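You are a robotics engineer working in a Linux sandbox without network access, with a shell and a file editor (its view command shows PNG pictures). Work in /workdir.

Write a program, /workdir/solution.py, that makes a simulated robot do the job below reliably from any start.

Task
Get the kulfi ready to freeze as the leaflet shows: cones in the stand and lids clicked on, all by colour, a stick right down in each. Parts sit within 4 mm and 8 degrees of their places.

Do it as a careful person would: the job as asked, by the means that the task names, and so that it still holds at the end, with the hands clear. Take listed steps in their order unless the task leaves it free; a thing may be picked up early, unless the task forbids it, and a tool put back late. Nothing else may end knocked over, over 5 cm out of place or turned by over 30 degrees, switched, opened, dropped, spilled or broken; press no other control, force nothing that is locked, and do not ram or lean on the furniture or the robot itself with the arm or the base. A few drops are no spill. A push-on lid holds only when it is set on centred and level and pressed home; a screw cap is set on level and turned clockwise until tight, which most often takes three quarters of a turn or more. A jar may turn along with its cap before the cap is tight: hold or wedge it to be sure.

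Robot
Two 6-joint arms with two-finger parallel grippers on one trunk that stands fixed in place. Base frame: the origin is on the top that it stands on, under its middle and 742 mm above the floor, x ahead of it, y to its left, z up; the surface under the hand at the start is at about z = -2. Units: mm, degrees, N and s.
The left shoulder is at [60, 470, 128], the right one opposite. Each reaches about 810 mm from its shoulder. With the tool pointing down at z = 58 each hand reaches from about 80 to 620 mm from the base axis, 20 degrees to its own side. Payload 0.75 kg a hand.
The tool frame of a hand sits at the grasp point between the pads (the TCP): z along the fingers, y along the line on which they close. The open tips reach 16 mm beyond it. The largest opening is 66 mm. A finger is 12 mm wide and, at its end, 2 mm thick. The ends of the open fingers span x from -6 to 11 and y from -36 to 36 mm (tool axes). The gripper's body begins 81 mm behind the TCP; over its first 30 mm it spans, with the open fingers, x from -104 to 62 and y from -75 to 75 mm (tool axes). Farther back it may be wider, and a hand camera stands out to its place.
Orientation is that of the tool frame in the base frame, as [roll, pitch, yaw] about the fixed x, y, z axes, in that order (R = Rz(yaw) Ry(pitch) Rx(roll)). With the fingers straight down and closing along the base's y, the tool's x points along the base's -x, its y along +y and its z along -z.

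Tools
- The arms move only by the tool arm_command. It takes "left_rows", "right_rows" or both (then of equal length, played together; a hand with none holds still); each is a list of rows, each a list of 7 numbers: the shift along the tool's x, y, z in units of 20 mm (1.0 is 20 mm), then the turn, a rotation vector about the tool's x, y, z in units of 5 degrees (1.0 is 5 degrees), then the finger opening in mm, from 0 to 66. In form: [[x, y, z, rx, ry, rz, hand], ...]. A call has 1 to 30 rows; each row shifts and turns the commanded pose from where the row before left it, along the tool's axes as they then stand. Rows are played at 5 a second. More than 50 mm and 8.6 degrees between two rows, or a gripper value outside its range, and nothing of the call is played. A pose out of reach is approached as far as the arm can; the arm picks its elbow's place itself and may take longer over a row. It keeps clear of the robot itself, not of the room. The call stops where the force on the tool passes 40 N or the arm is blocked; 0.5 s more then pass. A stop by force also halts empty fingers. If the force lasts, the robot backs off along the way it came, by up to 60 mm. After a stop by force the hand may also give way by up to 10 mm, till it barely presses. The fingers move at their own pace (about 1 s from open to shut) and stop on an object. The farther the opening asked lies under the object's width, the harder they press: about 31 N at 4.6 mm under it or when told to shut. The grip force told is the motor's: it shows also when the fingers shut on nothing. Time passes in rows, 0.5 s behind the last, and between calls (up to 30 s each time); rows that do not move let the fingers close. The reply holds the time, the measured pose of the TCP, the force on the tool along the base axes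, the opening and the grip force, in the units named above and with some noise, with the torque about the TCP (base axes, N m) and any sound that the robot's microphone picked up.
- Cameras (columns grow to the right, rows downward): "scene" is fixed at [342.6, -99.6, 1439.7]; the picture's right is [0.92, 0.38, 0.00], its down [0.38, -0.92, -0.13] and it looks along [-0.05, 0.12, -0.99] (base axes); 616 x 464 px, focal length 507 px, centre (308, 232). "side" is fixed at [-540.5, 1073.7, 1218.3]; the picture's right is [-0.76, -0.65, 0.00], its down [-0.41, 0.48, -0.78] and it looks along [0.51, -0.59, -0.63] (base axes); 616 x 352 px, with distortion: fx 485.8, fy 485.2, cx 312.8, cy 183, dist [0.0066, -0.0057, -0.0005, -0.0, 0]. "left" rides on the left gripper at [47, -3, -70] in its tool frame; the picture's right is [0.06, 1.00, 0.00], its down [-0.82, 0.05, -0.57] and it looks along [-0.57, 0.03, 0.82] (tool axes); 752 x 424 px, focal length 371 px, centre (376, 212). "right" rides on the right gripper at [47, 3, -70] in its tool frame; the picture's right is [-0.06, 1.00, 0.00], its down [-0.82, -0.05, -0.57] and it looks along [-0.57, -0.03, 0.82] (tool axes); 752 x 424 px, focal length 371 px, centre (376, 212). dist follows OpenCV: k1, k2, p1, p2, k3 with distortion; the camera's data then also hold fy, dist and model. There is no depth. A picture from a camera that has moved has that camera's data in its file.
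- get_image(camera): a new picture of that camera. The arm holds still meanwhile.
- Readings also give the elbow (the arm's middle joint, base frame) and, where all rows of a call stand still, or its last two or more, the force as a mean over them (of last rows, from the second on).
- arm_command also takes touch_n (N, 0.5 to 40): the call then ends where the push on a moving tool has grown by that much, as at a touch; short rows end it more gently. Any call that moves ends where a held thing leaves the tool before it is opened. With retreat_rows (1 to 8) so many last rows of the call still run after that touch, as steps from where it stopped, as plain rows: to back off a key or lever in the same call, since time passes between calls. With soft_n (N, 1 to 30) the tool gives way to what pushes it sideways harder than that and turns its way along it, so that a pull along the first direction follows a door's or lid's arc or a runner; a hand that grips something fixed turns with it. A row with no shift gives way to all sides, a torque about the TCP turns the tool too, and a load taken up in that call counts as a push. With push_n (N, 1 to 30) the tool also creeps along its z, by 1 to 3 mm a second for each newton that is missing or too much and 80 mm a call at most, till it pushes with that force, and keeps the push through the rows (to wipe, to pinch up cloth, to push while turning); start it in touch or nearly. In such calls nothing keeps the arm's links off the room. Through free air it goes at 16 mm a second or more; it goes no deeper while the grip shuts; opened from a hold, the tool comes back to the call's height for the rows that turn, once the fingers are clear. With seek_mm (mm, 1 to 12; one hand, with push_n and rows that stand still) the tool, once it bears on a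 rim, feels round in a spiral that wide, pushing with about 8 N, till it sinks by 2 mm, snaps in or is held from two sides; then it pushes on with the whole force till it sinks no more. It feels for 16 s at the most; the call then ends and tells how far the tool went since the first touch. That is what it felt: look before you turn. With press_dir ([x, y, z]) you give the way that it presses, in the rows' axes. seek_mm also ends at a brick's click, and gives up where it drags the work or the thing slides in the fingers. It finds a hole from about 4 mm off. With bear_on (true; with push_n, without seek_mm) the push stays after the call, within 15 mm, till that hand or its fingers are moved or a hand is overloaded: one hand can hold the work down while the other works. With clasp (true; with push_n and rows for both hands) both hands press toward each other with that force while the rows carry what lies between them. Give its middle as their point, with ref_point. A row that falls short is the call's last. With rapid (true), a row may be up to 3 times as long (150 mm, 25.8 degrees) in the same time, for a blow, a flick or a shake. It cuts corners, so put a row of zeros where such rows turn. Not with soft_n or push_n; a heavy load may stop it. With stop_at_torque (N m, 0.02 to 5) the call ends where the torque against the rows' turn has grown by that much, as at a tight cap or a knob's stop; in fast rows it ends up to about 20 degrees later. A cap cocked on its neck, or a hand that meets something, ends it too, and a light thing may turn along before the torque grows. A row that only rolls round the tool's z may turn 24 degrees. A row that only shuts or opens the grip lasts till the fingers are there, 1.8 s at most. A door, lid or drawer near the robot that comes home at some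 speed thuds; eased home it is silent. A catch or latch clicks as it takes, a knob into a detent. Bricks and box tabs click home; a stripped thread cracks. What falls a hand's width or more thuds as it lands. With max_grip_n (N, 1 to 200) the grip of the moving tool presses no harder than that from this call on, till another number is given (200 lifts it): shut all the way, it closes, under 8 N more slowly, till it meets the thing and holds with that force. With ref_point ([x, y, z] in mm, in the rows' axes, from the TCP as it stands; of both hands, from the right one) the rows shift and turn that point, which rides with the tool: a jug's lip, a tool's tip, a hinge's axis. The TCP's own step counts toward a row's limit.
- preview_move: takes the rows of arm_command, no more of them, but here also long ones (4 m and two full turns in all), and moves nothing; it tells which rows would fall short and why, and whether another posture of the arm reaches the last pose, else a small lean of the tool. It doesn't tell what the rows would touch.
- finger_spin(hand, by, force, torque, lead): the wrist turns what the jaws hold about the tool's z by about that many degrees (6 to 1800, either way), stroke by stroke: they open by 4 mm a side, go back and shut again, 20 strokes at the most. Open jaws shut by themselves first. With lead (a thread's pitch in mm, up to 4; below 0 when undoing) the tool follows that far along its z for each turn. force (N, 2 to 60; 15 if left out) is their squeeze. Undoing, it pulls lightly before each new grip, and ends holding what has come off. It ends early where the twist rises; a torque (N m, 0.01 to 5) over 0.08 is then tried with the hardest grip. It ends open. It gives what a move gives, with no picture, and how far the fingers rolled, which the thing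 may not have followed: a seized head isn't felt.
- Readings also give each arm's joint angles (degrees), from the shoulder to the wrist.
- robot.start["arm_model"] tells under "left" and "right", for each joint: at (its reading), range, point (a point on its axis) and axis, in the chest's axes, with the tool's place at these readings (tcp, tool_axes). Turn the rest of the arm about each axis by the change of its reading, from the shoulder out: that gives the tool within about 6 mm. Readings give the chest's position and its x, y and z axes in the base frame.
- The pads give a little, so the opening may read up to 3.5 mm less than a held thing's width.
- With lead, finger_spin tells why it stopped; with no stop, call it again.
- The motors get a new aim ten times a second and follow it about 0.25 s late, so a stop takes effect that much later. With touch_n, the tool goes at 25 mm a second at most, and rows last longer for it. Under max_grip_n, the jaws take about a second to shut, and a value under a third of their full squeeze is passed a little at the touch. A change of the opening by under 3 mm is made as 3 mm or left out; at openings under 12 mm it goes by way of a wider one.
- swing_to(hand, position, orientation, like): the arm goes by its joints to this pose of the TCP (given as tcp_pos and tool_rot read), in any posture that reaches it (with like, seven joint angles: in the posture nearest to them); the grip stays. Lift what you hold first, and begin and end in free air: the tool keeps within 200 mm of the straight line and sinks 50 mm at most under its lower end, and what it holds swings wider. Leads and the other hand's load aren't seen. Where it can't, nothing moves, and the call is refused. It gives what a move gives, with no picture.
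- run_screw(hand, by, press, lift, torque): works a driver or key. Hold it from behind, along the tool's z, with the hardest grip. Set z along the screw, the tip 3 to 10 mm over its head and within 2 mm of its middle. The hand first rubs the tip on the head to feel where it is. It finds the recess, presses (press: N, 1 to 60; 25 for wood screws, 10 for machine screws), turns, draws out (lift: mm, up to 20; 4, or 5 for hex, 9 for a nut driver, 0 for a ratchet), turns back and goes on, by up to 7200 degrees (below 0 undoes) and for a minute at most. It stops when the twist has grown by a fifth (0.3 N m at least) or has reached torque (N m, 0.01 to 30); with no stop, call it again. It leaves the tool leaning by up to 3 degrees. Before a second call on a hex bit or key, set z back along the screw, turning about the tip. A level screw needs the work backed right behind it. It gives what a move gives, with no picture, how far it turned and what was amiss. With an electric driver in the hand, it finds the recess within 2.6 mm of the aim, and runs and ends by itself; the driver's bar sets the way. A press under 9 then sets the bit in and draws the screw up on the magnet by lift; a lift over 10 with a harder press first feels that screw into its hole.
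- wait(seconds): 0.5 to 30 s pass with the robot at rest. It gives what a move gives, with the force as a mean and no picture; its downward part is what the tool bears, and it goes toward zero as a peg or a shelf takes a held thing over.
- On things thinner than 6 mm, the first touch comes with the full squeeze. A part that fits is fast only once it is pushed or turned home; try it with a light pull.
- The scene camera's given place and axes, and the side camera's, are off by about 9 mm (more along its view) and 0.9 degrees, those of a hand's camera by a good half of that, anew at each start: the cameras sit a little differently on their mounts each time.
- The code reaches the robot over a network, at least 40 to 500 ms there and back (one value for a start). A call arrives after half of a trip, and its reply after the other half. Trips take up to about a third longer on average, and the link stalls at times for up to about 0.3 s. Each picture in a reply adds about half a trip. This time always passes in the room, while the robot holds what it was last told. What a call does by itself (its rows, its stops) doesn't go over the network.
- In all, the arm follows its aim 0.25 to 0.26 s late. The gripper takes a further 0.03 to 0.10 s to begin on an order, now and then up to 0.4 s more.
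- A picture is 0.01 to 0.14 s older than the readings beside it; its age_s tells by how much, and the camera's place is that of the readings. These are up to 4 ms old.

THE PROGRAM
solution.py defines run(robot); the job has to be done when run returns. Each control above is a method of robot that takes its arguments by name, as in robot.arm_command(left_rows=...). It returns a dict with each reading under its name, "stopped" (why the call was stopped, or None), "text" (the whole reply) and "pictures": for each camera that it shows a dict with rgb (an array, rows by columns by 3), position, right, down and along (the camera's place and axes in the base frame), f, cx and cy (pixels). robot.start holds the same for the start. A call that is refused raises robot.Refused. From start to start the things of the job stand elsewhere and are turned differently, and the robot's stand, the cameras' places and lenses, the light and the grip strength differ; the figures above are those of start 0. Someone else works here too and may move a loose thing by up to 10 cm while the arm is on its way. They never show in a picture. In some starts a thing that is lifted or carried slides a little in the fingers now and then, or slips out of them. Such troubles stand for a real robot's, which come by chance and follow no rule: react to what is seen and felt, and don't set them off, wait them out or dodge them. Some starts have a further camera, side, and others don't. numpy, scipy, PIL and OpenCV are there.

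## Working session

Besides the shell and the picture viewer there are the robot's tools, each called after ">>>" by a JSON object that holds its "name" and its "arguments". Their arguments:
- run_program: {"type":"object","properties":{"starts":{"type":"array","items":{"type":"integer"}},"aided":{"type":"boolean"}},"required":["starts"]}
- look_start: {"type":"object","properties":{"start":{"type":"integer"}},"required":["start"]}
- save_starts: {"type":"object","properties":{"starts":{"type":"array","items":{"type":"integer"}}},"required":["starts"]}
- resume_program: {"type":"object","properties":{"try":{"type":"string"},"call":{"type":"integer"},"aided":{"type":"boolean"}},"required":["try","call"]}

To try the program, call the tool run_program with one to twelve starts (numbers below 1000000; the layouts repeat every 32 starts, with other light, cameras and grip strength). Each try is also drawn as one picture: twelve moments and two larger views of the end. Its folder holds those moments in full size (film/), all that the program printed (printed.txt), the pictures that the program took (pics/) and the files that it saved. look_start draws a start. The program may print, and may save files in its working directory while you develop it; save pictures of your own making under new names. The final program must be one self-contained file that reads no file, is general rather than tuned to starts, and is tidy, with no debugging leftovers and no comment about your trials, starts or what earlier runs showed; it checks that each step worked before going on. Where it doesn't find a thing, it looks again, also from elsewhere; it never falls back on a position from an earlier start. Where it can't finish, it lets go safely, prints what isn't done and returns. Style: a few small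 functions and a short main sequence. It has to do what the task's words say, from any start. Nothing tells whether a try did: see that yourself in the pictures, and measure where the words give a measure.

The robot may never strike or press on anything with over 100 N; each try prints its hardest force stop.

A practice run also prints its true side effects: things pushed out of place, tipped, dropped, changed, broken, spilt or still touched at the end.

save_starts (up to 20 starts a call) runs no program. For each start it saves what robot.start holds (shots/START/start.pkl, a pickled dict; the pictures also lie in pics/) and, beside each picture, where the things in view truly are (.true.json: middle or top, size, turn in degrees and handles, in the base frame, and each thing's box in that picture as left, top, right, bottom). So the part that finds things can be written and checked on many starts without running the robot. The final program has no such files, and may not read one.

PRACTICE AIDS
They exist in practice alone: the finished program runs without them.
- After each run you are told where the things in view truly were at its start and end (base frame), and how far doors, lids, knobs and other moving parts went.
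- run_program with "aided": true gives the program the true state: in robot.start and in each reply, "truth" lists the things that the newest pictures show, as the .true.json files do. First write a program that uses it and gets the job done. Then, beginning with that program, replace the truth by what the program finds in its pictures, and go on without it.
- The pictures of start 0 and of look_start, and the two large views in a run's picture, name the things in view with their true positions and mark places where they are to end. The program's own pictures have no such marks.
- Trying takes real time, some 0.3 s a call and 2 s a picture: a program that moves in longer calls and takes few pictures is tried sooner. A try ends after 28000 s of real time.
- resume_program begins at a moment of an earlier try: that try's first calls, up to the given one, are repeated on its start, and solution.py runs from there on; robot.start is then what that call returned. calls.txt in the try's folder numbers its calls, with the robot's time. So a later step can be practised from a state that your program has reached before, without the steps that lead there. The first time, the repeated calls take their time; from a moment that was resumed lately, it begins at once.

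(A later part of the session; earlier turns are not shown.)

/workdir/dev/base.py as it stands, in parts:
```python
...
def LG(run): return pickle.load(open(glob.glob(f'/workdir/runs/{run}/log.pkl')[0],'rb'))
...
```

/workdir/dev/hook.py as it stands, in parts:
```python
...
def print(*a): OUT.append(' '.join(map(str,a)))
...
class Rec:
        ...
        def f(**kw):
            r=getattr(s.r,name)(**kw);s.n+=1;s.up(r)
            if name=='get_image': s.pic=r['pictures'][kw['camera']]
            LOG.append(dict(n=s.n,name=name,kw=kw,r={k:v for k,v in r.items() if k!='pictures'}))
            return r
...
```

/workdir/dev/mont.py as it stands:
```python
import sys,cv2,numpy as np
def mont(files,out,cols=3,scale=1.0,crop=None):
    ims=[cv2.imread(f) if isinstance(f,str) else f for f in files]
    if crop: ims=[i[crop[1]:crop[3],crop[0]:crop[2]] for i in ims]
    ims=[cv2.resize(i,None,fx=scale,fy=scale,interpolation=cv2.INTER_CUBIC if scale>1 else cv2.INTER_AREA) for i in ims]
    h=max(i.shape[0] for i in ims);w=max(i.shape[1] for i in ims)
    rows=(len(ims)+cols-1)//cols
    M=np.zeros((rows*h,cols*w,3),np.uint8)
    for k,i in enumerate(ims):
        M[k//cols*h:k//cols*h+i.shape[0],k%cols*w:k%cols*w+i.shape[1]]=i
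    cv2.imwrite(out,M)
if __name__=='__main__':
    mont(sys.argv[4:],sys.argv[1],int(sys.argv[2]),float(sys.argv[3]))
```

```bash
cd /workdir && cat src/d_job.py
```

```text
# ---------------------------------------------------------------- finding the parts

SLEEVE = 32  # how deep the sticks stand in their board
SURVEY = np.array([[-110, -110, 40], [100, -110, 40], [100, 80, 40], [0, 10, 40], [-90, 80, 40]])


def rests(kind, table):
    """The ways in which a loose part may lie: flat on tray, board or table, tipped over, or leaning on an edge."""
    if kind == "stick":
        return [Thing(kind, None, shift((table + 10) * Z), sunk=SLEEVE)]
    height, step, tilt = (12.2, 12, 84.5) if kind == "cone" else (8, 60, 18)
    tipped = shift((table + height) * Z) @ turn(2, np.arange(0, 360, step)) @ turn(1, tilt)
    return [Thing(kind, None, pose) for pose in [shift((table + 10) * Z), shift(table * Z), *tipped]]


def name_colours(things, shades, colours):
    """Give each thing the colour that suits it; of the two alike in hue, brown is darker and orange stronger."""
    costs = [np.abs((np.array(FILLING_HUES if thing.filling_up else [*HUES.values()]) - hue + 180) % 360 - 180) / 8
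             + [0, 0, 0, light / 30, -strength / 30] - 15 * thing.support for thing, (light, strength, hue) in zip(things, shades)]
    costs = np.reshape(costs, (-1, len(HUES)))[:, [[*HUES].index(colour) for colour in colours]]
    return [replace(things[i], colour=colours[k]) for i, k in zip(*linear_sum_assignment(costs))]


def survey(arm, kind, colours, areas):
    """Look over one area after the other till parts of a kind are found for these colours; gives those found."""
    room, found, shades = arm.room, [], []
    known = [thing for thing in room.parts(kind) if thing.colour not in colours]
    for (centre, half), slant in zip(areas * 2, [25] * len(areas) + [45] * len(areas)):
        arm = take_over(arm, centre)
        views = [arm.look_at(centre + spot * [half / 260, arm.side * half / 260, 1], 340, slant) for spot in SURVEY]
        for rough in search(rests(kind, room.table), views, centre, half):
            new = all(norm(rough.middle - other.middle) > 20 for other in known + found)
            if new and rough.support > (0.35 if len(found) < len(colours) else 0.55):
                view = arm.look_at(rough.middle, 260)
                for thing in search([rough], [view], rough.middle, 12)[:1]:
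                    if thing.support > 0.48:
                        found.append(thing)
                        shades.append(shade(thing, [view, *views]))
        if len(found) >= len(colours):
            break
    return name_colours(found, shades, colours)


def find_parts(arm, kind):
    """Find the five parts of a kind, looking first on the side where they belong."""
    side = 1 if kind == "cone" else -1
    arm.room.things += survey(arm, kind, [*HUES], [(np.array([330, 280 * y, 0]), 260) for y in (side, -side)])


def take_over(arm, point):
    """The arm nearer to the point, with the other one out of its way."""
    arm = min(arm, arm.other, key=lambda arm: norm(arm.shoulder - point))
    arm.other.park()
    return arm


def sight_cost(arm, ways, point, ignore):
    """How much stands in each of these lines of sight from the point."""
    rays = point + ways[:, None] * np.arange(35, 190, 8)[:, None]
    others = arm.other.balls(arm.other.q, arm.other.width)
    free = (cdist(rays.reshape(-1, 3), others[:, :3]) - others[:, 3]).min(1).reshape(rays.shape[:2])
    return 40 * np.exp(-free.min(1).clip(-10) / 10) + 25 * np.exp(-arm.room.parts_gap(rays, ignore).min(1).clip(-10) / 8)


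def watch(arm, point, ignore, slant):
    """Two views of the point from about that slant, about a right angle apart."""
    ways, slants, rolls = grid(np.arange(0, 360, 10), [30, 40, 48, 56, 64], np.arange(-180, 180, 30))
    q, views, arm.opening = arm.viewpoints(point, 235, ways, slants, rolls), [], OPEN
    sight = sight_cost(arm, apply(turn(2, ways[::12]) @ turn(1, slants[::12]), Z), point, ignore)
    cost = (arm.cost(q, OPEN, berth=14) + np.repeat(sight, 12) + np.abs(slants - slant) / 2).reshape(36, -1)
    best = (np.argsort(cost, 1)[:, :8] + cost.shape[1] * np.arange(36)[:, None]).ravel()
    q, ways, cost = q[best], ways[best], cost.ravel()[best]
    pairs = cost + (cost + norm(q - arm.q) / 30)[:, None] + cdist(q, q) / 15 + 100 * np.cos(np.radians(ways - ways[:, None])) ** 2
    for i in divmod(cheapest(pairs), len(q)):
        arm.travel(q[i])
        views.append(arm.look())
    return views


def measure(room, thing, views, guesses=None, freedom=LOOSE):
    """Set the thing to where the views show it, close to where it was or to one of the guesses."""
    views = [view.past(room.things, thing) for view in views]
    guesses = [replace(thing, pose=pose @ shift(rise * Z))
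               for pose in ([thing.pose] if guesses is None else guesses) for rise in (-8, -4, 0, 4, 8)]
    found = search(guesses, views, thing.middle, 12, freedom)
    if not found or found[0].support < 0.42:
        raise Trouble(f"the {thing.colour} {thing.kind} isn't where it should be")
    thing.pose, thing.support = found[0].pose, found[0].support


def locate(arm, thing):
    """Look closely at the thing; if it has gone, search for it first."""
    room, arm = arm.room, take_over(arm, thing.middle)
    views = watch(arm, thing.middle, [thing], 45)
    try:
        measure(room, thing, views)
    except Trouble:
        areas = [(thing.middle * [1, 1, 0], 140)] + [(np.array([330, 280 * y, 0]), 260) for y in (arm.side, -arm.side)]
        for found in survey(arm, thing.kind, [thing.colour], areas):
            thing.pose, thing.sunk = found.pose, found.sunk
        raise


# ---------------------------------------------------------------- taking a part

PAD = 8  # the middle of the grip lies so far beyond the TCP
GRIP_AT = {"cone": 72, "lid": 11.5, "stick": 120}  # height of the grip on the part
GAPE = {"cone": 62, "lid": 66, "stick": 30}
TILT = {"cone": -12, "lid": 12, "stick": -12}  # the hand's lean at which its camera sees the part best
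BASE = {"cone": "ring", "lid": "cone", "stick": "lid"}  # what each part is set in or on
STROKE = {"cone": 46.5, "lid": 13, "stick": 91}  # how far its foot goes down from the mouth of that base
HOVER = 25


def base_of(room, thing):
    return room.parts(BASE[thing.kind], thing.colour)[0]


def mouth_of(base):
    return apply(base.pose, bulk(base.kind)[1] * Z)


def holds(kind, tilt, spin=0):
    """Tool poses in the frame of the part that is gripped."""
    return shift(GRIP_AT[kind] * Z) @ turn(2, spin) @ turn(1, 180 + tilt) @ shift(-PAD * Z)


def setting_cost(arm, thing, tools):
    """How awkward it is to set the thing in its place, from these tool poses with its foot at the mouth."""
    bare, mates = copy(arm), [other for other in arm.room.things if other.colour == thing.colour]
    bare.held = None
    low, high = (arm.joints(shift(height * Z) @ tools) for height in (-STROKE[thing.kind], HOVER))
    return sum(bare.cost(q, GAPE[thing.kind] - 8, mates) for q in (low, high)) + np.maximum(60 - high[:, 2], 0)


def grips(arm, thing):
    """Ways to hold the thing, as tilts and spins, and how awkward each will be for setting it in its place."""
    tilt, spin = grid(np.arange(-60, 61, 5), np.arange(0, 360, 15))
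    later = setting_cost(arm, thing, shift(mouth_of(base_of(arm.room, thing))) @ holds(thing.kind, tilt, spin))
    return tilt, spin, np.repeat(later.reshape(-1, 24).min(1), 24) + 0.8 * np.abs(tilt - TILT[thing.kind])


def choose_grasp(arm, thing, lift):
    """The tool pose from which the thing is best taken, and its tilt against the thing."""
    tilt, spin, cost = grips(arm, thing)
    if thing.kind == "cone" and not thing.filling_up:
        tilt, spin = grid(np.r_[-125:-44:5, 45:126:5], np.r_[-20:21:10, 160:201:10])
        cost = np.abs(np.abs(tilt) - 85) / 2
    take = along(thing.pose[:3, 2], thing.pose[:3, 3]) @ holds(thing.kind, tilt, spin)
    cost += sum(arm.cost(arm.joints(tool), GAPE[thing.kind], [thing]) for tool in (take, take @ shift(-60 * Z), shift(lift * Z) @ take))
    best = cheapest(cost + 300 * take[:, 2, 1] ** 2)
    return take[best], tilt[best]


def gripping(arm, thing):
    return abs(arm.width + 1.5 - 2 * bulk(thing.kind)[0]) < (2.5 if thing.kind == "stick" else 5.5)


def swing_upright(arm, cone):
    """Loosen the grip near the mouth of a lying cone, so that it swings foot down."""
    tilt, spin, cost = grips(arm, cone)
    tools = shift([270, 270 * arm.side, arm.room.table + 130]) @ holds("cone", tilt, spin)
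    q = arm.joints(tools)
    best = cheapest(cost + arm.cost(q) + norm(q - arm.q) / 20)
    arm.travel(q[best])
    for force in (5, 3, 3, 200):
        arm.grip(0, max_grip_n=force)
    arm.hold = inv(holds("cone", tilt[best]))


def pick(arm, thing):
    lying = thing.kind == "cone" and not thing.filling_up
    lift = 85 if lying else max(50, thing.sunk + 18)
    (take, tilt), spot = choose_grasp(arm, thing, lift), GRIP_AT[thing.kind] * Z
    before = apply(thing.pose, spot)
    arm.travel(arm.joints(take @ shift(-60 * Z)))
    measure(arm.room, thing, [arm.look()], freedom=np.array([3, 3, 2, 0.5, 0.5, 0]))
    take, arm.opening = shift(apply(thing.pose, spot) - before) @ take, GAPE[thing.kind]
    for back in (28, 8):
        arm.slide(take @ shift(-back * Z))
    arm.slide(take, push=0)
    arm.grip(0, max_grip_n=200)
    if not gripping(arm, thing):
        raise Trouble("the grip missed it")
    arm.held, arm.hold, thing.sunk = thing, inv(holds(thing.kind, tilt)), 0
    arm.slide(shift(lift * Z) @ arm.tool)
    if lying:
        swing_upright(arm, thing)


# ---------------------------------------------------------------- setting a part in its place

def peek(arm, over, mouth):
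    """Two views of a mouth, past either side of the held part."""
    aside, ahead, lift = grid([-0.5, -0.4, 0.4, 0.5], [0.25, 0.32, 0.39], [55, 75])
    tools, rays, views = shift(np.outer(lift, Z)) @ over, np.c_[-ahead, aside, np.ones(len(aside))] @ over[:3, :3].T, []
    eyes = apply(tools, arm.lens[:3, 3]) - mouth
    q = arm.joints(shift(rays * eyes[:, 2:] / np.minimum(rays[:, 2:], -0.3) - eyes) @ tools)
    for side in (-0.4, 0.4):
        arm.go_best(q, 100 * np.abs(aside - side) + 50 * np.abs(ahead - 0.32) + lift / 5)
        views.append(arm.look())
    return views


def line_up(arm, thing):
    """Bring the held thing over its base and measure both; gives the tool pose that has its foot at the mouth."""
    room, base, stick = arm.room, base_of(arm.room, thing), thing.kind == "stick"
    tools = shift(mouth_of(base)) @ turn(2, np.arange(0, 360, 5)) @ inv(arm.hold)
    q = arm.joints(shift(HOVER * Z) @ tools)
    best = cheapest(setting_cost(arm, thing, tools) + norm(q - arm.q) / 40)
    if not stick:
        measure(room, base, peek(arm, tools[best], mouth_of(base)))
    arm.travel(q[best])
    views = watch(arm.other, mouth_of(base) + 15 * Z, [thing, base], 56) if stick else [arm.look(0.5)]
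    if stick:
        measure(room, base, views)
    swung = arm.tool @ shift(PAD * Z) @ turn(1, np.arange(-24, 25, 3)) @ shift(-PAD * Z) @ arm.hold
    measure(room, thing, views, swung, np.array([5, 3, 5, 0.7, 5, 0]))
    arm.hold = inv(arm.tool) @ thing.pose
    tools = shift(mouth_of(base)) @ turn(2, np.arange(0, 360, 0.5)) @ inv(arm.hold)
    return tools[norm(to_step(inv(arm.tool) @ tools)[:, 3:]).argmin()]


def enter(arm, thing, goal):
    """Centre the held thing just over the mouth, then lower it for as long as it follows."""
    for height in (20, 12, 6, 3, *[2] * 6):
        arm.slide(shift(height * Z) @ goal, 5)
        if height < 4 and norm((thing.pose - goal @ arm.hold)[:2, 3]) < 0.6:
            break
    for depth in [6] if thing.kind == "lid" else [9, 25, STROKE[thing.kind] - 8, STROKE[thing.kind] + 0.5]:
        arm.slide(shift(-depth * Z) @ goal, 9, push=0)
        if (thing.pose - goal @ arm.hold)[2, 3] > 3.5 - depth:
            raise Trouble("it is caught on its way in")


def click_on(arm, lid, goal):
    for force in (0, 10, 18, 26, 34):
        if "snap" not in arm.heard:
            arm.slide(shift(-STROKE["lid"] * Z) @ goal, push=force)
    arm.slide(shift(-STROKE["lid"] * Z) @ goal, push=0)
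    if "snap" not in arm.heard:
        raise Trouble("it doesn't click")


def let_go(arm):
    arm.grip(GAPE[arm.held.kind] - 8)
    arm.held = None
    arm.slide(arm.tool @ shift(-60 * Z))


def put(arm, thing):
    goal, arm.heard = line_up(arm, thing), ""
    try:
        enter(arm, thing, goal)
        if thing.kind == "lid":
            click_on(arm, thing, goal)
    except Trouble:
        if "snap" not in arm.heard:
            raise
    thing.clicked, thing.sunk = "snap" in arm.heard, 0 if thing.kind == "lid" else STROKE[thing.kind] + 2
    let_go(arm)


def in_place(room, thing):
    off = thing.pose[:3, 3] + STROKE[thing.kind] * Z - mouth_of(base_of(room, thing))
    return norm(off[:2]) < 9 and abs(off[2]) < 5 and (thing.clicked if thing.kind == "lid" else lean(thing.pose) < 3.5)


def fit_part(arm, thing):
    """Take the thing, unless a hand has it already, set it in its place, and see that it sits there."""
    if arm.other.held:
        arm = arm.other
    if not arm.held:
        locate(arm, thing)
        if not in_place(arm.room, thing):
            arm = take_over(arm, thing.middle)
            pick(arm, thing)
    if arm.held:
        arm.other.park()
        put(arm, thing)
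        locate(arm, thing)
    if not in_place(arm.room, thing):
        raise Trouble("it doesn't sit right")
    thing.done = True


# ---------------------------------------------------------------- the job

def back_off(arm):
    """After trouble: note whether the hand still has its part, and rise into free air."""
    arm.grip(arm.opening, max_grip_n=200)
    if not (arm.held and gripping(arm, arm.held)):
        arm.held = None
        arm.grip(max(arm.opening, min(arm.width + 20, OPEN)))
    lifts = np.arange(0, 131, 10)
    tools = shift(np.outer(lifts, Z)) @ arm.tool
    arm.slide(tools[(arm.cost(arm.joints(tools)) + lifts / 4).argmin()])


def persist(step, arm, *what):
    """Try a step till it works, backing off after each trouble; tells whether it worked."""
    arm.mishaps, arm.other.mishaps = [], []
    for _ in range(8):
        try:
            step(arm, *what)
            return True
        except (Trouble, arm.robot.Refused) as trouble:
            print(f"{step.__name__}: {trouble}")
        for each in (arm, arm.other):
            each.mishaps.append(each.q)
            with suppress(Trouble, arm.robot.Refused):
                back_off(each)
    return False


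def assemble(left):
    room = left.room
    if not (persist(calibrate, left) and all(persist(find_parts, left, kind) for kind in BASE)):
        return
    room.surveyed = True
    for kind in BASE:
        far_first = 1 if kind == "cone" else -1
        for base in sorted(room.parts(BASE[kind]), key=lambda base: far_first * base.middle[1]):
            for thing in room.parts(kind, base.colour):
                if base.done and not persist(fit_part, left, thing):
                    return


def run(robot):
    room = Room()
    left, right = Arm(robot, "left", room), Arm(robot, "right", room)
    left.other, right.other = right, left
    assemble(left)
    for arm in (left, right):
        persist(Arm.park, arm)
    undone = [f"{colour} {kind}" for kind in BASE for colour in HUES if not any(thing.done for thing in room.parts(kind, colour))]
    print("Not done: " + ", ".join(undone) if undone else "The kulfi is ready to freeze.")
```

View /workdir/start0/pics/000_scene.png

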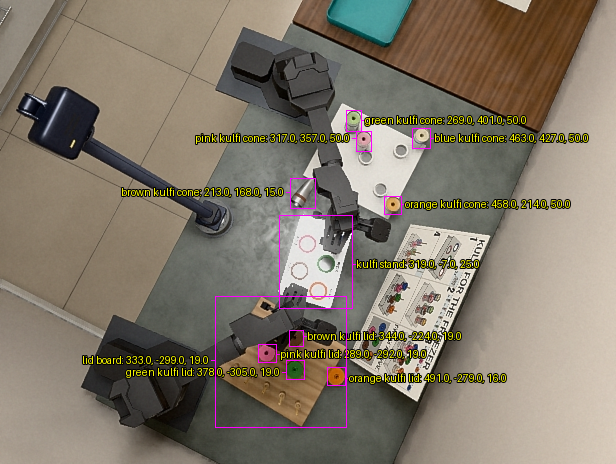

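```bash
cd /workdir && ls dev runs | head -150 && cat dev/x5.py dev/hook.py dev/base.py dev/show.py dev/tro.py dev/calls.py
```

```text
dev:
a1.py
a2.py
b1.py
b2.py
b3.py
base.py
c2.py
c3.py
cal0.py
cal1.py
calls.py
e1.py
e2.py
e3.py
e4.py
hook.py
k1.py
kin.py
layouts.json
ld.py
m1.py
m2.py
m3.py
m4.py
m5.py
m6.py
m7.py
m8.py
m9.py
mock.py
mont.py
mounts.py
moves.py
off.py
oor.py
p2.py
p3.py
p4.py
path.py
pnp.pkl
pnp0.py
prevR.pkl
prof.py
rob.py
s1.py
s2.py
s3.py
show.py
sight_012_start1.pkl
sight_012_start12.pkl
sight_012_start3.pkl
st.pkl
t1.py
t2.py
t3.py
t4.py
t5.py
t6.py
t7.py
tro.py
truth.py
views.pkl
vis0.py
vw
x1.py
x2.py
x3.py
x4.py
x5.py
zoom.py

runs:
002_start1
004_start0
005_start0
005_start1
006_start0
006_start3
006_start5
007_start1
007_start10
007_start19
007_start21
007_start3
007_start7
008_start0
009_start0
009_start3
009_start7
010_start0
010_start12
010_start7
011_start0
011_start1
011_start3
012_start0
012_start1
012_start12
012_start3
012_start7
013_start3
014_start3
015_start0
015_start1
015_start10
015_start11
015_start13
015_start19
015_start2
015_start4
015_start5
015_start7
015_start8
015_start9
mock_start1
mock_start3
mock_start7


def WW(room):
    t=TRUTH.get('kulfi stand')
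    if not hasattr(room,'W') and t: room.W=room.stand.pose@inv(shift([*t['centre'][:2],t['foot_top_z'][1]])@turn(2,t['yaw']))
    return room.W
def tr(room,t):
    T=[x for x in ROBOT.truth or [] if x['name'].endswith(t.kind)];c=apply(t.pose,Z*bulk(t.kind)[1]/2)
    if not T: return f'lean {lean(t.pose):.1f}'
    W=WW(room);x=min(T,key=lambda x:norm(apply(W,x['centre'])-c));return f"d{(apply(W,x['centre'])-c).round(1)} tilt {x['tilt']}/{lean(t.pose):.1f} {x['name'][:2]}"
_measure=measure
def measure(room,t,views,*a,**k):
    p=t.pose.copy();m=t.middle;i=len(FITS)
    try: _measure(room,t,views,*a,**k)
    finally: print('   M',traceback.extract_stack()[-2].name,t.kind,[v.n for v in views],round(max([f[4] for f in FITS[i:]],default=0),2),(t.middle-m).round(1),'z',round(t.pose[2,3]-room.stand.pose[2,3],1),tr(room,t))
_fit_part=fit_part
def fit_part(arm,t): say(t.kind,t.colour,round(lean(t.pose)),t.middle.round());_fit_part(arm,t)
_survey=survey
def survey(arm,kind,*a):
    r=_survey(arm,kind,*a);say('found',kind,*[f'{t.colour[:2]}{t.support:.2f}'+('/'+tr(arm.room,t)[-2:] if kind!='stick' else '') for t in r]);return r
_solve=solve
def solve(res,sizes,rounds=4):
    x=_solve(res,sizes,rounds)
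    if len(sizes)>40: m=res(x).reshape(-1,6)*[0.5,0.5,0.5,0.25,0.25,0.12];say('cal',len(m),np.sqrt((m**2).mean(0)),np.sort(norm(m[:,:3]))[-3:]);LOG[-1]['cal']=x
    return x
_enter=enter
G=None
def enter(arm,t,goal):
    global G
    G=goal@arm.hold;print('   E',arm.q.round(),'hold',apply(arm.hold,GRIP_AT[t.kind]*Z).round(1),np.degrees(np.arcsin(arm.hold[:2,2])).round(1),arm.width);OUT.append('    ');_enter(arm,t,goal)
_slide=Arm.slide
def slide(self,tool,pace=10,push=None):
    try: _slide(self,tool,pace,push)
    finally:
        if traceback.extract_stack()[-2].name in('enter','click_on'):
            d=(self.held.pose-G)[:3,3];OUT[-1]+=f" {(tool@self.hold-G)[2,3]:.0f}{f'F{push}' if push else ''}:{norm(d[:2]):.1f},{d[2]:.1f}"+'*'*('snap' in LOG[-1]['r']['text'])
Arm.slide=slide


# ======== development hooks
import pickle, time, traceback
np.set_printoptions(precision=2,suppress=True,linewidth=220,legacy="1.25")
import builtins
OUT=[]
def print(*a): OUT.append(' '.join(map(str,a)))
LOG=[];TRUTH={}
class Rec:
    def __init__(s,robot): s.r=robot;s.start=robot.start;s.Refused=robot.Refused;s.n=0;s.truth=robot.start.get('truth');s.clock=0;s.up(robot.start)
    def up(s,r):
        s.clock=r.get('clock',s.clock)
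        if r.get('truth'):
            s.truth=r['truth']
            for t in r['truth']: TRUTH[t['name']]=t
    def __getattr__(s,name):
        def f(**kw):
            r=getattr(s.r,name)(**kw);s.n+=1;s.up(r)
            if name=='get_image': s.pic=r['pictures'][kw['camera']]
            LOG.append(dict(n=s.n,name=name,kw=kw,r={k:v for k,v in r.items() if k!='pictures'}))
            return r
        return f
def say(*a): print(f'[{ROBOT.n} {ROBOT.clock:.0f}s]',*a)
_look=Arm.look
def look(self,*a,**k):
    v=_look(self,*a,**k);v.n=ROBOT.n
    LOG[-1].update(h=self.hand,camera=v.camera,tool=self.tool,opening=self.width,q=self.q,f=ROBOT.pic['f'],zoom=v.f/ROBOT.pic['f'],jpg=cv2.imencode('.jpg',ROBOT.pic['rgb'],[cv2.IMWRITE_JPEG_QUALITY,97,cv2.IMWRITE_JPEG_SAMPLING_FACTOR,cv2.IMWRITE_JPEG_SAMPLING_FACTOR_444])[1],other=(self.other.tool,self.other.width),
        things=[(t.kind,t.colour,t.pose.copy()) for t in self.room.things],stand=self.room.stand and self.room.stand.pose.copy(),where=[f.name for f in traceback.extract_stack()[-5:-1]])
    return v
Arm.look=look
_send=Arm.send
def send(self,aims,*a,**k):
    q0=self.q;i=len(LOG)
    try: return _send(self,aims,*a,**k)
    finally:
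        if len(LOG)>i: LOG[-1].update(h=self.hand,q0=q0,aims=aims,q=self.q,tool=self.tool,where=[f.name for f in traceback.extract_stack()[-5:-1]])
Arm.send=send
_fit=fit
FITS=[]
def fit(thing,views,*a,**k):
    t=_fit(thing,views,*a,**k);FITS.append(([getattr(v,'n',0) for v in views],t.kind,t.colour,t.pose.copy(),t.support,thing.pose.copy()));return t
_run=run
def run(robot):
    global ROBOT
    ROBOT=Rec(robot);t0=time.time()
    try: _run(ROBOT)
    except Exception: print(traceback.format_exc()[-900:])
    finally:
        pickle.dump((LOG,FITS),open('log.pkl','wb'));say('cpu',round(time.process_time()),'real',round(time.time()-t0))
        open('out.txt','w').write('\n'.join(OUT)+'\n');builtins.print('\n'.join(OUT[-2:])[-300:])
import sys,pickle,glob,time;sys.path.insert(0,'/workdir/dev')
import numpy as np
np.set_printoptions(precision=2,suppress=True,linewidth=200)
from mont import mont
for f in sorted(glob.glob('/workdir/src/[a-y]_*.py')): exec(compile(open(f).read(),f,'exec'))
RUNS=[f'007_start{s}' for s in (1,3,7,10,19,21)]
def lv(run): return pickle.load(open(f'/workdir/dev/vw/{run}.pkl','rb'))
def V(e): return View(e['pic'],e['camera'],[(e['tool'],e['opening'])]+([e['other']] if 'other' in e else []))
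def tpose(t):
    k=t['name'].split()[-1]
    if k=='stand': return shift([*t['centre'][:2],t['foot_top_z'][1]])@turn(2,t['yaw'])
    return shift(np.array(t['centre'])-Z*t['size'][2]/2)
def crop(v,things,half=60,scale=4,at=None):
    c=v.project(apply(things[0].pose,outline(things[0].kind,apply(inv(things[0].pose),v.eye))[:,:3])) if at is None else v.project(np.array([at]))
    c=np.round((c.min(0)+c.max(0))/2)-half
    im=cv2.warpAffine(v.rgb[...,::-1].copy(),np.array([[scale,0,-c[0]*scale],[0,scale,-c[1]*scale]],float),(int(2*half*scale),)*2,flags=cv2.INTER_CUBIC)
    for t in things:
        for p in (v.project(apply(t.pose,outline(t.kind,apply(inv(t.pose),v.eye))[:,:3]))-c)*scale:
            if np.abs(p).max()<1e4: cv2.circle(im,tuple(np.int32(np.round(p))),1,(255,0,255) if t.colour not in('pink',) else (255,0,0),-1)
    return im
def LG(run): return pickle.load(open(glob.glob(f'/workdir/runs/{run}/log.pkl')[0],'rb'))
def VW(e,zoom=None): return View(dict(rgb=cv2.imdecode(e['jpg'],1),f=e['f'],cx=376,cy=212),e['camera'],[(e['tool'],e['opening'])]+([e['other']] if 'other' in e else []),zoom or e.get('zoom',1))
"""show.py run n1 n2 ... : pictures with the best fits made in them"""
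from base import *
L,F=LG(sys.argv[1]);P=[e for e in L if 'jpg' in e];out=[];scale=.7;cols=3;plain=False;sel=[]
for a in sys.argv[2:]:
    if a[0]=='s': scale=float(a[1:]);cols=int(2.2/scale)
    elif a=='plain': plain=True
    elif '-' in a: lo,hi=map(int,a.split('-'));sel+=[e for e in P if lo<=e['n']<=hi]
    else: sel.append(min(P,key=lambda e:abs(e['n']-int(a))))
for e in sel:
    v=VW(e);im=cv2.resize(v.rgb[...,::-1],None,fx=scale,fy=scale,interpolation=cv2.INTER_AREA if scale<1 else cv2.INTER_CUBIC)
    for kind in [] if plain else list(PROFILES)+['stand']:
      for t in distinct([Thing(k,c,p,s) for ns,k,c,p,s,_ in F if e['n'] in ns and k==kind],25)[:7]:
        px=v.project(v.expect(t)[0])*scale
        for p in px:
            if np.abs(p).max()<1e4: cv2.circle(im,tuple(np.int32(np.round(p))),int(scale>1),(255,0,255) if kind!='cone' else (0,0,255),-1)
        cv2.putText(im,f'{t.support:.2f}',tuple(np.int32(np.clip(px.max(0),15,im.shape[1::-1])-[30,3])),0,.45,(0,255,255),1)
    cv2.putText(im,f"{e['n']} {e['h'][0]} {' '.join(e['where'][-2:])}",(4,im.shape[0]-6),0,.5,(0,255,0),1);out.append(im)
mont(out,'/tmp/m.png',min(cols,len(out)))
"""tro.py run [starts]: each trouble with the line before it"""
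import sys,glob,re
for f in sorted(glob.glob(f'/workdir/runs/{sys.argv[1]}_*/out.txt'),key=lambda f:int(f.split('start')[1].split('/')[0])):
    n=f.split('start')[1].split('/')[0]
    if sys.argv[2:] and n not in sys.argv[2:]: continue
    L=open(f).read().split('\n');print('==',n,L[-3][:40],L[-2]);head='';cnt={}
    for i,l in enumerate(L):
        if l.startswith('['): head=' '.join(l.split()[:4])
        if re.match(r'\w+:',l) or 'Error' in l:
            k=' '.join(head.split()[2:]);cnt[k]=cnt.get(k,0)+1
            if cnt[k]<=2: print(re.sub(r' \d+s\]','',head)[1:],'|',l.split(': ',1)[-1].replace("isn't where it should be","lost").replace('the ','')[:110],'|',re.sub(' +',' ',L[i-1])[-95:] if L[i-1][:1]==' ' else '')
"""calls.py run lo hi [name]: the calls in that range"""
from base import *
L,F=LG(sys.argv[1]);lo,hi=int(sys.argv[2]),int(sys.argv[3])
for e in L:
    if lo<=e['n']<=hi:
        r=e['r'];h=e.get('h') or [k for k in e['kw'] if 'rows' in k][0][:-5]
        T=[f"{t['name'][:2]}{t['name'].split()[-1][0]}{np.int32(t['centre'])}t{t['tilt']}" for t in r.get('truth') or [] if any(n in t['name'] for n in sys.argv[4:])]
        x=[l[:70] for l in r['text'].split('\n') if not l.startswith(('left','right','chest','clock','stops so','hardest'))] if 'jpg' not in e else ''
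        print(e['n'],h[0],[w for w in e.get('where',['']) if w not in('play','slide')][-1],*((np.int32(r[h+'_force']),r[h+'_grip_width'],r[h+'_grasp_force']) if 'jpg' not in e else ['pic']),*T,*x)
```

```bash
cd /workdir && cat dev/mock.py; ls runs/015_start19 runs/015_start10; head -c 3000 runs/015_start19/out.txt
```

```text
"""crude kinematic stand-in for the simulator"""
import sys,json,pickle,os
sys.path.insert(0,'/workdir');import solution as S
from solution import *
PROFILES['sleeve']=[(20, 0, 0), (8, 0, 1), (8, 32, 1), (4, 32, 1), (4, 31, 0)]
RGB=dict(blue=(50,100,220),pink=(240,110,160),green=(60,180,65),brown=(140,80,50),orange=(245,135,55))
LAY=json.load(open('/workdir/dev/layouts.json'))
class Mock:
    class Refused(Exception): pass
    def __init__(s,n):
        rng=s.rng=np.random.default_rng(n);st=pickle.load(open(f'/workdir/shots/{n}/start.pkl','rb'));s.t=0;s.things=[];s.held={};s.C={};s.w={};s.mount={};s.worst=(99,);s.pics=0
        T=LAY[str(n)];t=[t for t in T if t['name']=='kulfi stand'][0];s.stand=shift([*t['centre'][:2],t['foot_top_z'][1]])@turn(2,t['yaw']);s.z=t['foot_top_z'][0]
        for t in T:
            k=t['name'].split()[-1]
            if k in('cone','lid'):
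                c=np.array(t['centre']);az=heading(c-[370,310*np.sign(c[1]),0])+rng.uniform(-50,50)
                s.things.append(Thing(k,t['name'].split()[0],shift(c)@turn(2,az)@turn(1,t['tilt'])@shift(-Z*t['size'][2]/2)))
        K=sorted([t for t in T if t['name']=='kulfi stick'],key=lambda t:t['centre'][0]);d=turn(2,K[0]['yaw']+90)[:3,0]
        for i in range(5):
            p=np.r_[K[0]['centre'][:2],s.z+10]+d*50*i;s.things+=[Thing('stick',None,shift(p)),Thing('sleeve',None,shift(p))]
        s.board=shift(p-d*100)@turn(2,K[0]['yaw']+90)
        for k,sg in(('cone',1),('lid',-1)):
            for c in HUES:
                while not any(t.kind==k and t.colour==c for t in s.things):
                    p=np.r_[rng.uniform(180,450),sg*rng.uniform(200,330),s.z]
                    if min(norm((t.pose[:3,3]-p)[:2]) for t in s.things)>70 and norm(p-s.stand[:3,3])>170: s.things.append(Thing(k,c,shift(p)))
        for h in('left','right'):
            r,p,y=st[h+'_tool_rot'];s.C[h]=shift(st[h+'_tcp_pos'])@turn(2,y)@turn(1,p)@turn(0,r);s.w[h]=66.;P=st['pictures'][h]
            c=shift(P['position']);c[:3,:3]=np.c_[P['right'],P['down'],P['along']];s.mount[h]=to_pose(to_step(inv(s.C[h])@c))
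        s.sh={h:shift([60,470*g,128]) for h,g in(('left',1),('right',-1))}
        s.q={h:inverse(inv(s.sh[h])@s.C[h]) for h in s.C};s.C={h:s.sh[h]@forward(s.q[h]-[0,.8,.4,0,0,0])[2] for h in s.C}
        s.start=dict(s.reply(),pictures=st['pictures'])
    def T(s,h): return s.sh[h]@forward(s.q[h])[2]
    def truth(s):
        return [dict(name='kulfi stand',centre=(s.stand[:3,3]-27*Z).tolist(),yaw=heading(s.stand[:3,0]),tilt=0,foot_top_z=[s.z,s.z+54])]+[dict(name=(t.colour+' ' if t.colour else '')+'kulfi '+t.kind,centre=apply(t.pose,Z*bulk(t.kind)[1]/2).round().tolist(),tilt=round(lean(t.pose)),yaw=0) for t in s.things if t.kind!='sleeve']
    def reply(s,text=''):
        r=dict(stopped=None,text=text,clock=s.t,truth=s.truth())
        for h in s.q:
            T=s.T(h);r.update({h+'_tcp_pos':T[:3,3].round(1).tolist(),h+'_tool_rot':Rotation.from_matrix(T[:3,:3]).as_euler('xyz',degrees=True).round(1).tolist(),h+'_grip_width':s.w[h],h+'_force':[0,0,0],h+'_wrist_torque':[0,0,0],h+'_grasp_force':0})
        return r
    def arm_command(s,left_rows=None,right_rows=None,**kw):
        h,rows=('left',left_rows) if left_rows else ('right',right_rows)
        text=''
        if not 0<len(rows)<=30: raise s.Refused('rows')
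        for r in np.array(rows,float):
            if norm(r[:3])>2.5 or norm(r[3:6])>1.72 or not 0<=r[6]<=66 or not np.isfinite(r).all(): raise s.Refused(str(r))
            s.C[h]=s.C[h]@to_pose(r[:6]*[20,20,20,5,5,5]);a=inverse(inv(s.sh[h])@s.C[h]);a=a+SAG*load(a+SAG*load(a));fr=command(a,1)-command(a);old=s.q[h];s.q[h]=np.clip(s.q[h],a-fr,a+fr);s.t+=.2;T=s.T(h)
            if h in s.held and s.held[h][0].kind=='lid' and (np.abs(apply(inv(s.stand),T[:3,3])[:2])<[115,75]).all() and (T@s.held[h][1])[2,3]<s.stand[2,3]+23: s.q[h]=old;T=s.T(h);text='heard: snap'
            if h in s.held:
                t,g=s.held[h];t.pose=T@g
                if r[6]>s.w[h]: del s.held[h];s.drop(t)
            if h not in s.held:
                for t in s.things:
                    l=apply(inv(t.pose)@T,8*Z);R,H=bulk(t.kind)
                    if t.kind!='sleeve' and norm(l[:2])<7 and 0<l[2]<H and r[6]<2*R-2<s.w[h]: s.held[h]=t,inv(T)@t.pose;s.w[h]=2*R-2;break
                else: s.w[h]=r[6]
        if kw.get('max_grip_n')==3 and h in s.held: t=s.held[h][0];t.pose=shift(apply(T,8*Z)-72*Z);s.held[h]=t,inv(T)@t.pose
        s.t+=.7;return s.reply(text)
    def drop(s,t):
        l=apply(inv(s.stand),t.pose[:3,3]);c=min(HOLES,key=lambda c:norm((HOLES[c]-l)[:2]));d=norm((HOLES[c]-l)[:2])
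        if d<dict(cone=7,lid=3,stick=5)[t.kind] and lean(t.pose)<15: t.pose=s.stand@shift(HOLES[c]+Z*dict(cone=-46.5,lid=25.5,stick=-43.5)[t.kind])
        else: print('MOCK drop',t.kind,t.colour,round(d,1),round(lean(t.pose)));t.pose=shift([*t.pose[:2,3],s.z]) if lean(t.pose)<20 else t.pose
    def get_image(s,camera):
        h=camera;C=s.T(h)@s.mount[h];eye=C[:3,3];im=np.full((424,752,3),(110,118,110),np.uint8);s.pics+=1
        def poly(P,col):
            l=(P-eye)@C[:3,:3]
            if l[:,2].min()>5: cv2.fillConvexPoly(big,cv2.convexHull(np.int32(((l[:,:2]/l[:,2:]*370.8+[376,212])*3-.5)*16)),[int(c) for c in col],8,4)
        big=cv2.resize(im,None,fx=3,fy=3)
        poly(apply(s.board,[[-140,-30,0],[140,-30,0],[140,200,0],[-140,200,0]]),(215,170,115))
        F=[];plate=s.stand[2,3]-1.5
        for t in s.things+[Thing('ring',c,s.stand@shift(p)) for c,p in HOLES.items()]:
            pr=np.array(PROFILES[t.kind],float);o=turn(2,np.arange(0,361,10))[:,:3,0];e=apply(inv(t.pose),eye);inside=(np.abs(apply(inv(s.stand),t.pose[:3,3])[:2])<[115,75]).all()
            for i in range(t.kind in('ring','sleeve'),len(pr)-1):
                (r0,z0,_),(r1,z1,_)=pr[i:i+2];low=(plate+(45 if t.kind=='stick' else 0) if inside else s.z+42 if t.kind=='stick' and lean(t.pose)<9 else -99)-t.pose[2,3]
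                if t.kind in('cone','stick'):
                    if max(z0,z1)<low: continue
                    if z0<low: r0,z0=np.interp(low,[z0,z1],[r0,r1]),low
                A=o*r0+Z*z0;B=o*r1+Z*z1;n=unit(unit(o[1:]+o[:-1])*(z1-z0)-Z*(r1-r0));col=np.array((225,185,115) if t.kind in('stick','sleeve') else RGB[t.colour] if t.kind!='cone' or i==2 else (200,200,200) if i<5 else (220,215,190) if t.colour=='blue' else RGB[t.colour])
                for j in np.flatnonzero(((e-A[:-1])*n).sum(1)>0):
                    P=apply(t.pose,[A[j],A[j+1],B[j+1],B[j]]);F.append((norm(apply(t.pose,Z*bulk(t.kind)[1])-eye)+300*(t.kind=='ring'),-int(z1>=z0),-i,P,col*(.7+.3*(t.pose[2,:3]@n[j]))*(.7 if z1<z0 else 1)))
        poly(apply(s.stand,[[-115,-75,-1.5],[115,-75,-1.5],[115,75,-1.5],[-115,75,-1.5]]),(190,185,180))
        for f in sorted(F,key=lambda f:(-f[0],-f[1],-f[2])): poly(*f[3:])
        for g in s.q:
            for sd in(-1,1): poly(apply(s.T(g),[[x,sd*(s.w[g]/2+y),z] for z,th in((16,2),(-40,24)) for x in(-6,6) for y in(1,th)]),(25,22,20))
        s.t+=.3;rgb=np.uint8(np.clip(cv2.resize(big,(752,424),interpolation=cv2.INTER_AREA)+s.rng.normal(0,1.5,im.shape),0,255))
        return dict(stopped=None,text='',truth=s.truth(),pictures={h:dict(rgb=rgb,f=370.8,cx=376,cy=212,position=eye,right=C[:3,0],down=C[:3,1],along=C[:3,2])})
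if __name__=='__main__':
    for n in sys.argv[1:]:
        os.makedirs(f'/workdir/runs/mock_start{n}',exist_ok=True);os.chdir(f'/workdir/runs/mock_start{n}')
        m=Mock(int(n));S.run(m)
        done=sum(min(norm((apply(inv(m.stand),t.pose[:3,3])-h)[:2]) for h in HOLES.values())<1 for t in m.things)
        print('MOCK',n,'placed',done,'pics',m.pics,'t',round(m.t))
runs/015_start10:
calls.txt
film
film.png
log.pkl
out.txt
pics
printed.txt
solution.py

runs/015_start19:
calls.txt
film
film.png
log.pkl
out.txt
pics
printed.txt
solution.py
calibrate: the stand was seen too seldom
calibrate: the stand was seen too seldom
calibrate: the stand was seen too seldom
calibrate: the stand was seen too seldom
calibrate: the stand was seen too seldom
calibrate: the stand was seen too seldom
calibrate: the stand was seen too seldom
calibrate: the stand was seen too seldom
Not done: blue cone, pink cone, green cone, brown cone, orange cone, blue lid, pink lid, green lid, brown lid, orange lid, blue stick, pink stick, green stick, brown stick, orange stick
[551 1341s] cpu 85 real 1397
```

```bash
cd /workdir/dev && export OMP_NUM_THREADS=1 && python - <<'E'
from base import *
L,F=LG('015_start19')
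P=[e for e in L if 'jpg' in e]
for e in P[:32]:
    print(e['n'],e['h'][0],e['where'][-2:], 'rings',[round(f[4],2) for f in F if e['n'] in f[0] and f[1]=='ring' and f[4]>.5],'stand',[round(f[4],2) for f in F if e['n'] in f[0] and f[1]=='stand'])
E
python show.py 015_start19 36-55 s.55
```

```text
3 l ['spot_stand', 'look_at'] rings [np.float64(0.86), np.float64(0.86), np.float64(0.86), np.float64(0.86), np.float64(0.81), np.float64(0.58)] stand [np.float64(0.97), np.float64(0.97), np.float64(0.97)]
5 l ['calibrate', 'circle_stand'] rings [np.float64(0.86), np.float64(0.86), np.float64(0.86), np.float64(0.86), np.float64(0.86)] stand [np.float64(0.97), np.float64(0.97), np.float64(0.97)]
7 l ['calibrate', 'circle_stand'] rings [np.float64(0.83), np.float64(0.86), np.float64(0.86), np.float64(0.86), np.float64(0.84)] stand [np.float64(0.96), np.float64(0.96), np.float64(0.95)]
9 l ['calibrate', 'circle_stand'] rings [np.float64(0.86), np.float64(0.79), np.float64(0.86), np.float64(0.85), np.float64(0.86), np.float64(0.51), np.float64(0.52)] stand [np.float64(0.94), np.float64(0.95), np.float64(0.95)]
11 l ['calibrate', 'circle_stand'] rings [np.float64(0.86), np.float64(0.85), np.float64(0.85), np.float64(0.86), np.float64(0.79)] stand [np.float64(0.96), np.float64(0.96), np.float64(0.95)]
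13 l ['calibrate', 'circle_stand'] rings [np.float64(0.85), np.float64(0.86), np.float64(0.75), np.float64(0.86), np.float64(0.84), np.float64(0.83), np.float64(0.56), np.float64(0.58), np.float64(0.5)] stand [np.float64(0.96), np.float64(0.96), np.float64(0.96)]
15 l ['calibrate', 'circle_stand'] rings [np.float64(0.83), np.float64(0.86), np.float64(0.86), np.float64(0.84), np.float64(0.58)] stand [np.float64(0.94), np.float64(0.94), np.float64(0.93)]
17 l ['calibrate', 'circle_stand'] rings [np.float64(0.86), np.float64(0.86), np.float64(0.86), np.float64(0.84), np.float64(0.84), np.float64(0.59)] stand [np.float64(0.96), np.float64(0.96), np.float64(0.96)]
19 l ['calibrate', 'circle_stand'] rings [np.float64(0.8), np.float64(0.82), np.float64(0.86), np.float64(0.78), np.float64(0.86), np.float64(0.54), np.float64(0.55), np.float64(0.51), np.float64(0.55), np.float64(0.5)] stand [np.float64(0.43), np.float64(0.96), np.float64(0.52), np.float64(0.95), np.float64(0.3), np.float64(0.53)]
21 l ['calibrate', 'circle_stand'] rings [np.float64(0.86), np.float64(0.88), np.float64(0.86), np.float64(0.85), np.float64(0.79)] stand [np.float64(0.97), np.float64(0.97), np.float64(0.97)]
23 l ['calibrate', 'circle_stand'] rings [np.float64(0.86), np.float64(0.86), np.float64(0.86), np.float64(0.86), np.float64(0.83), np.float64(0.86)] stand [np.float64(0.96), np.float64(0.96), np.float64(0.96)]
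25 l ['calibrate', 'circle_stand'] rings [np.float64(0.86), np.float64(0.83), np.float64(0.81), np.float64(0.86), np.float64(0.82)] stand [np.float64(0.95), np.float64(0.95), np.float64(0.95)]
27 l ['calibrate', 'circle_stand'] rings [np.float64(0.86), np.float64(0.86), np.float64(0.86), np.float64(0.86), np.float64(0.86)] stand [np.float64(0.97), np.float64(0.97), np.float64(0.97)]
29 l ['calibrate', 'circle_stand'] rings [np.float64(0.83), np.float64(0.85), np.float64(0.86), np.float64(0.86), np.float64(0.81)] stand [np.float64(0.95), np.float64(0.95), np.float64(0.95)]
31 l ['calibrate', 'circle_stand'] rings [np.float64(0.85), np.float64(0.86), np.float64(0.86), np.float64(0.82), np.float64(0.86)] stand [np.float64(0.95), np.float64(0.95), np.float64(0.96)]
36 r ['calibrate', 'circle_stand'] rings [np.float64(0.86), np.float64(0.86), np.float64(0.83), np.float64(0.82), np.float64(0.85)] stand [np.float64(0.96), np.float64(0.96), np.float64(0.96)]
38 r ['calibrate', 'circle_stand'] rings [np.float64(0.58), np.float64(0.52), np.float64(0.55)] stand []
40 r ['calibrate', 'circle_stand'] rings [] stand []
42 r ['calibrate', 'circle_stand'] rings [np.float64(0.51)] stand []
44 r ['calibrate', 'circle_stand'] rings [np.float64(0.53)] stand []
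46 r ['calibrate', 'circle_stand'] rings [np.float64(0.54), np.float64(0.52)] stand []
48 r ['calibrate', 'circle_stand'] rings [np.float64(0.85), np.float64(0.58), np.float64(0.58), np.float64(0.6), np.float64(0.54), np.float64(0.55)] stand [np.float64(0.35), np.float64(0.37), np.float64(0.96)]
50 r ['calibrate', 'circle_stand'] rings [np.float64(0.51), np.float64(0.62), np.float64(0.55)] stand []
52 r ['calibrate', 'circle_stand'] rings [np.float64(0.87), np.float64(0.5), np.float64(0.59)] stand [np.float64(0.48)]
54 r ['calibrate', 'circle_stand'] rings [np.float64(0.52)] stand []
56 r ['calibrate', 'circle_stand'] rings [np.float64(0.54), np.float64(0.51), np.float64(0.56)] stand [np.float64(0.34)]
58 r ['calibrate', 'circle_stand'] rings [np.float64(0.56), np.float64(0.58)] stand []
60 r ['calibrate', 'circle_stand'] rings [] stand []
62 r ['calibrate', 'circle_stand'] rings [np.float64(0.52), np.float64(0.52)] stand []
72 l ['spot_stand', 'look_at'] rings [np.float64(0.86), np.float64(0.86), np.float64(0.86), np.float64(0.86), np.float64(0.86), np.float64(0.5), np.float64(0.52)] stand [np.float64(0.97), np.float64(0.97), np.float64(0.96)]
74 l ['calibrate', 'circle_stand'] rings [np.float64(0.86), np.float64(0.86), np.float64(0.86), np.float64(0.87), np.float64(0.89)] stand [np.float64(0.98), np.float64(0.98), np.float64(0.98)]
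76 l ['calibrate', 'circle_stand'] rings [np.float64(0.86), np.float64(0.86), np.float64(0.86), np.float64(0.87), np.float64(0.83)] stand [np.float64(0.97), np.float64(0.97), np.float64(0.97)]
```

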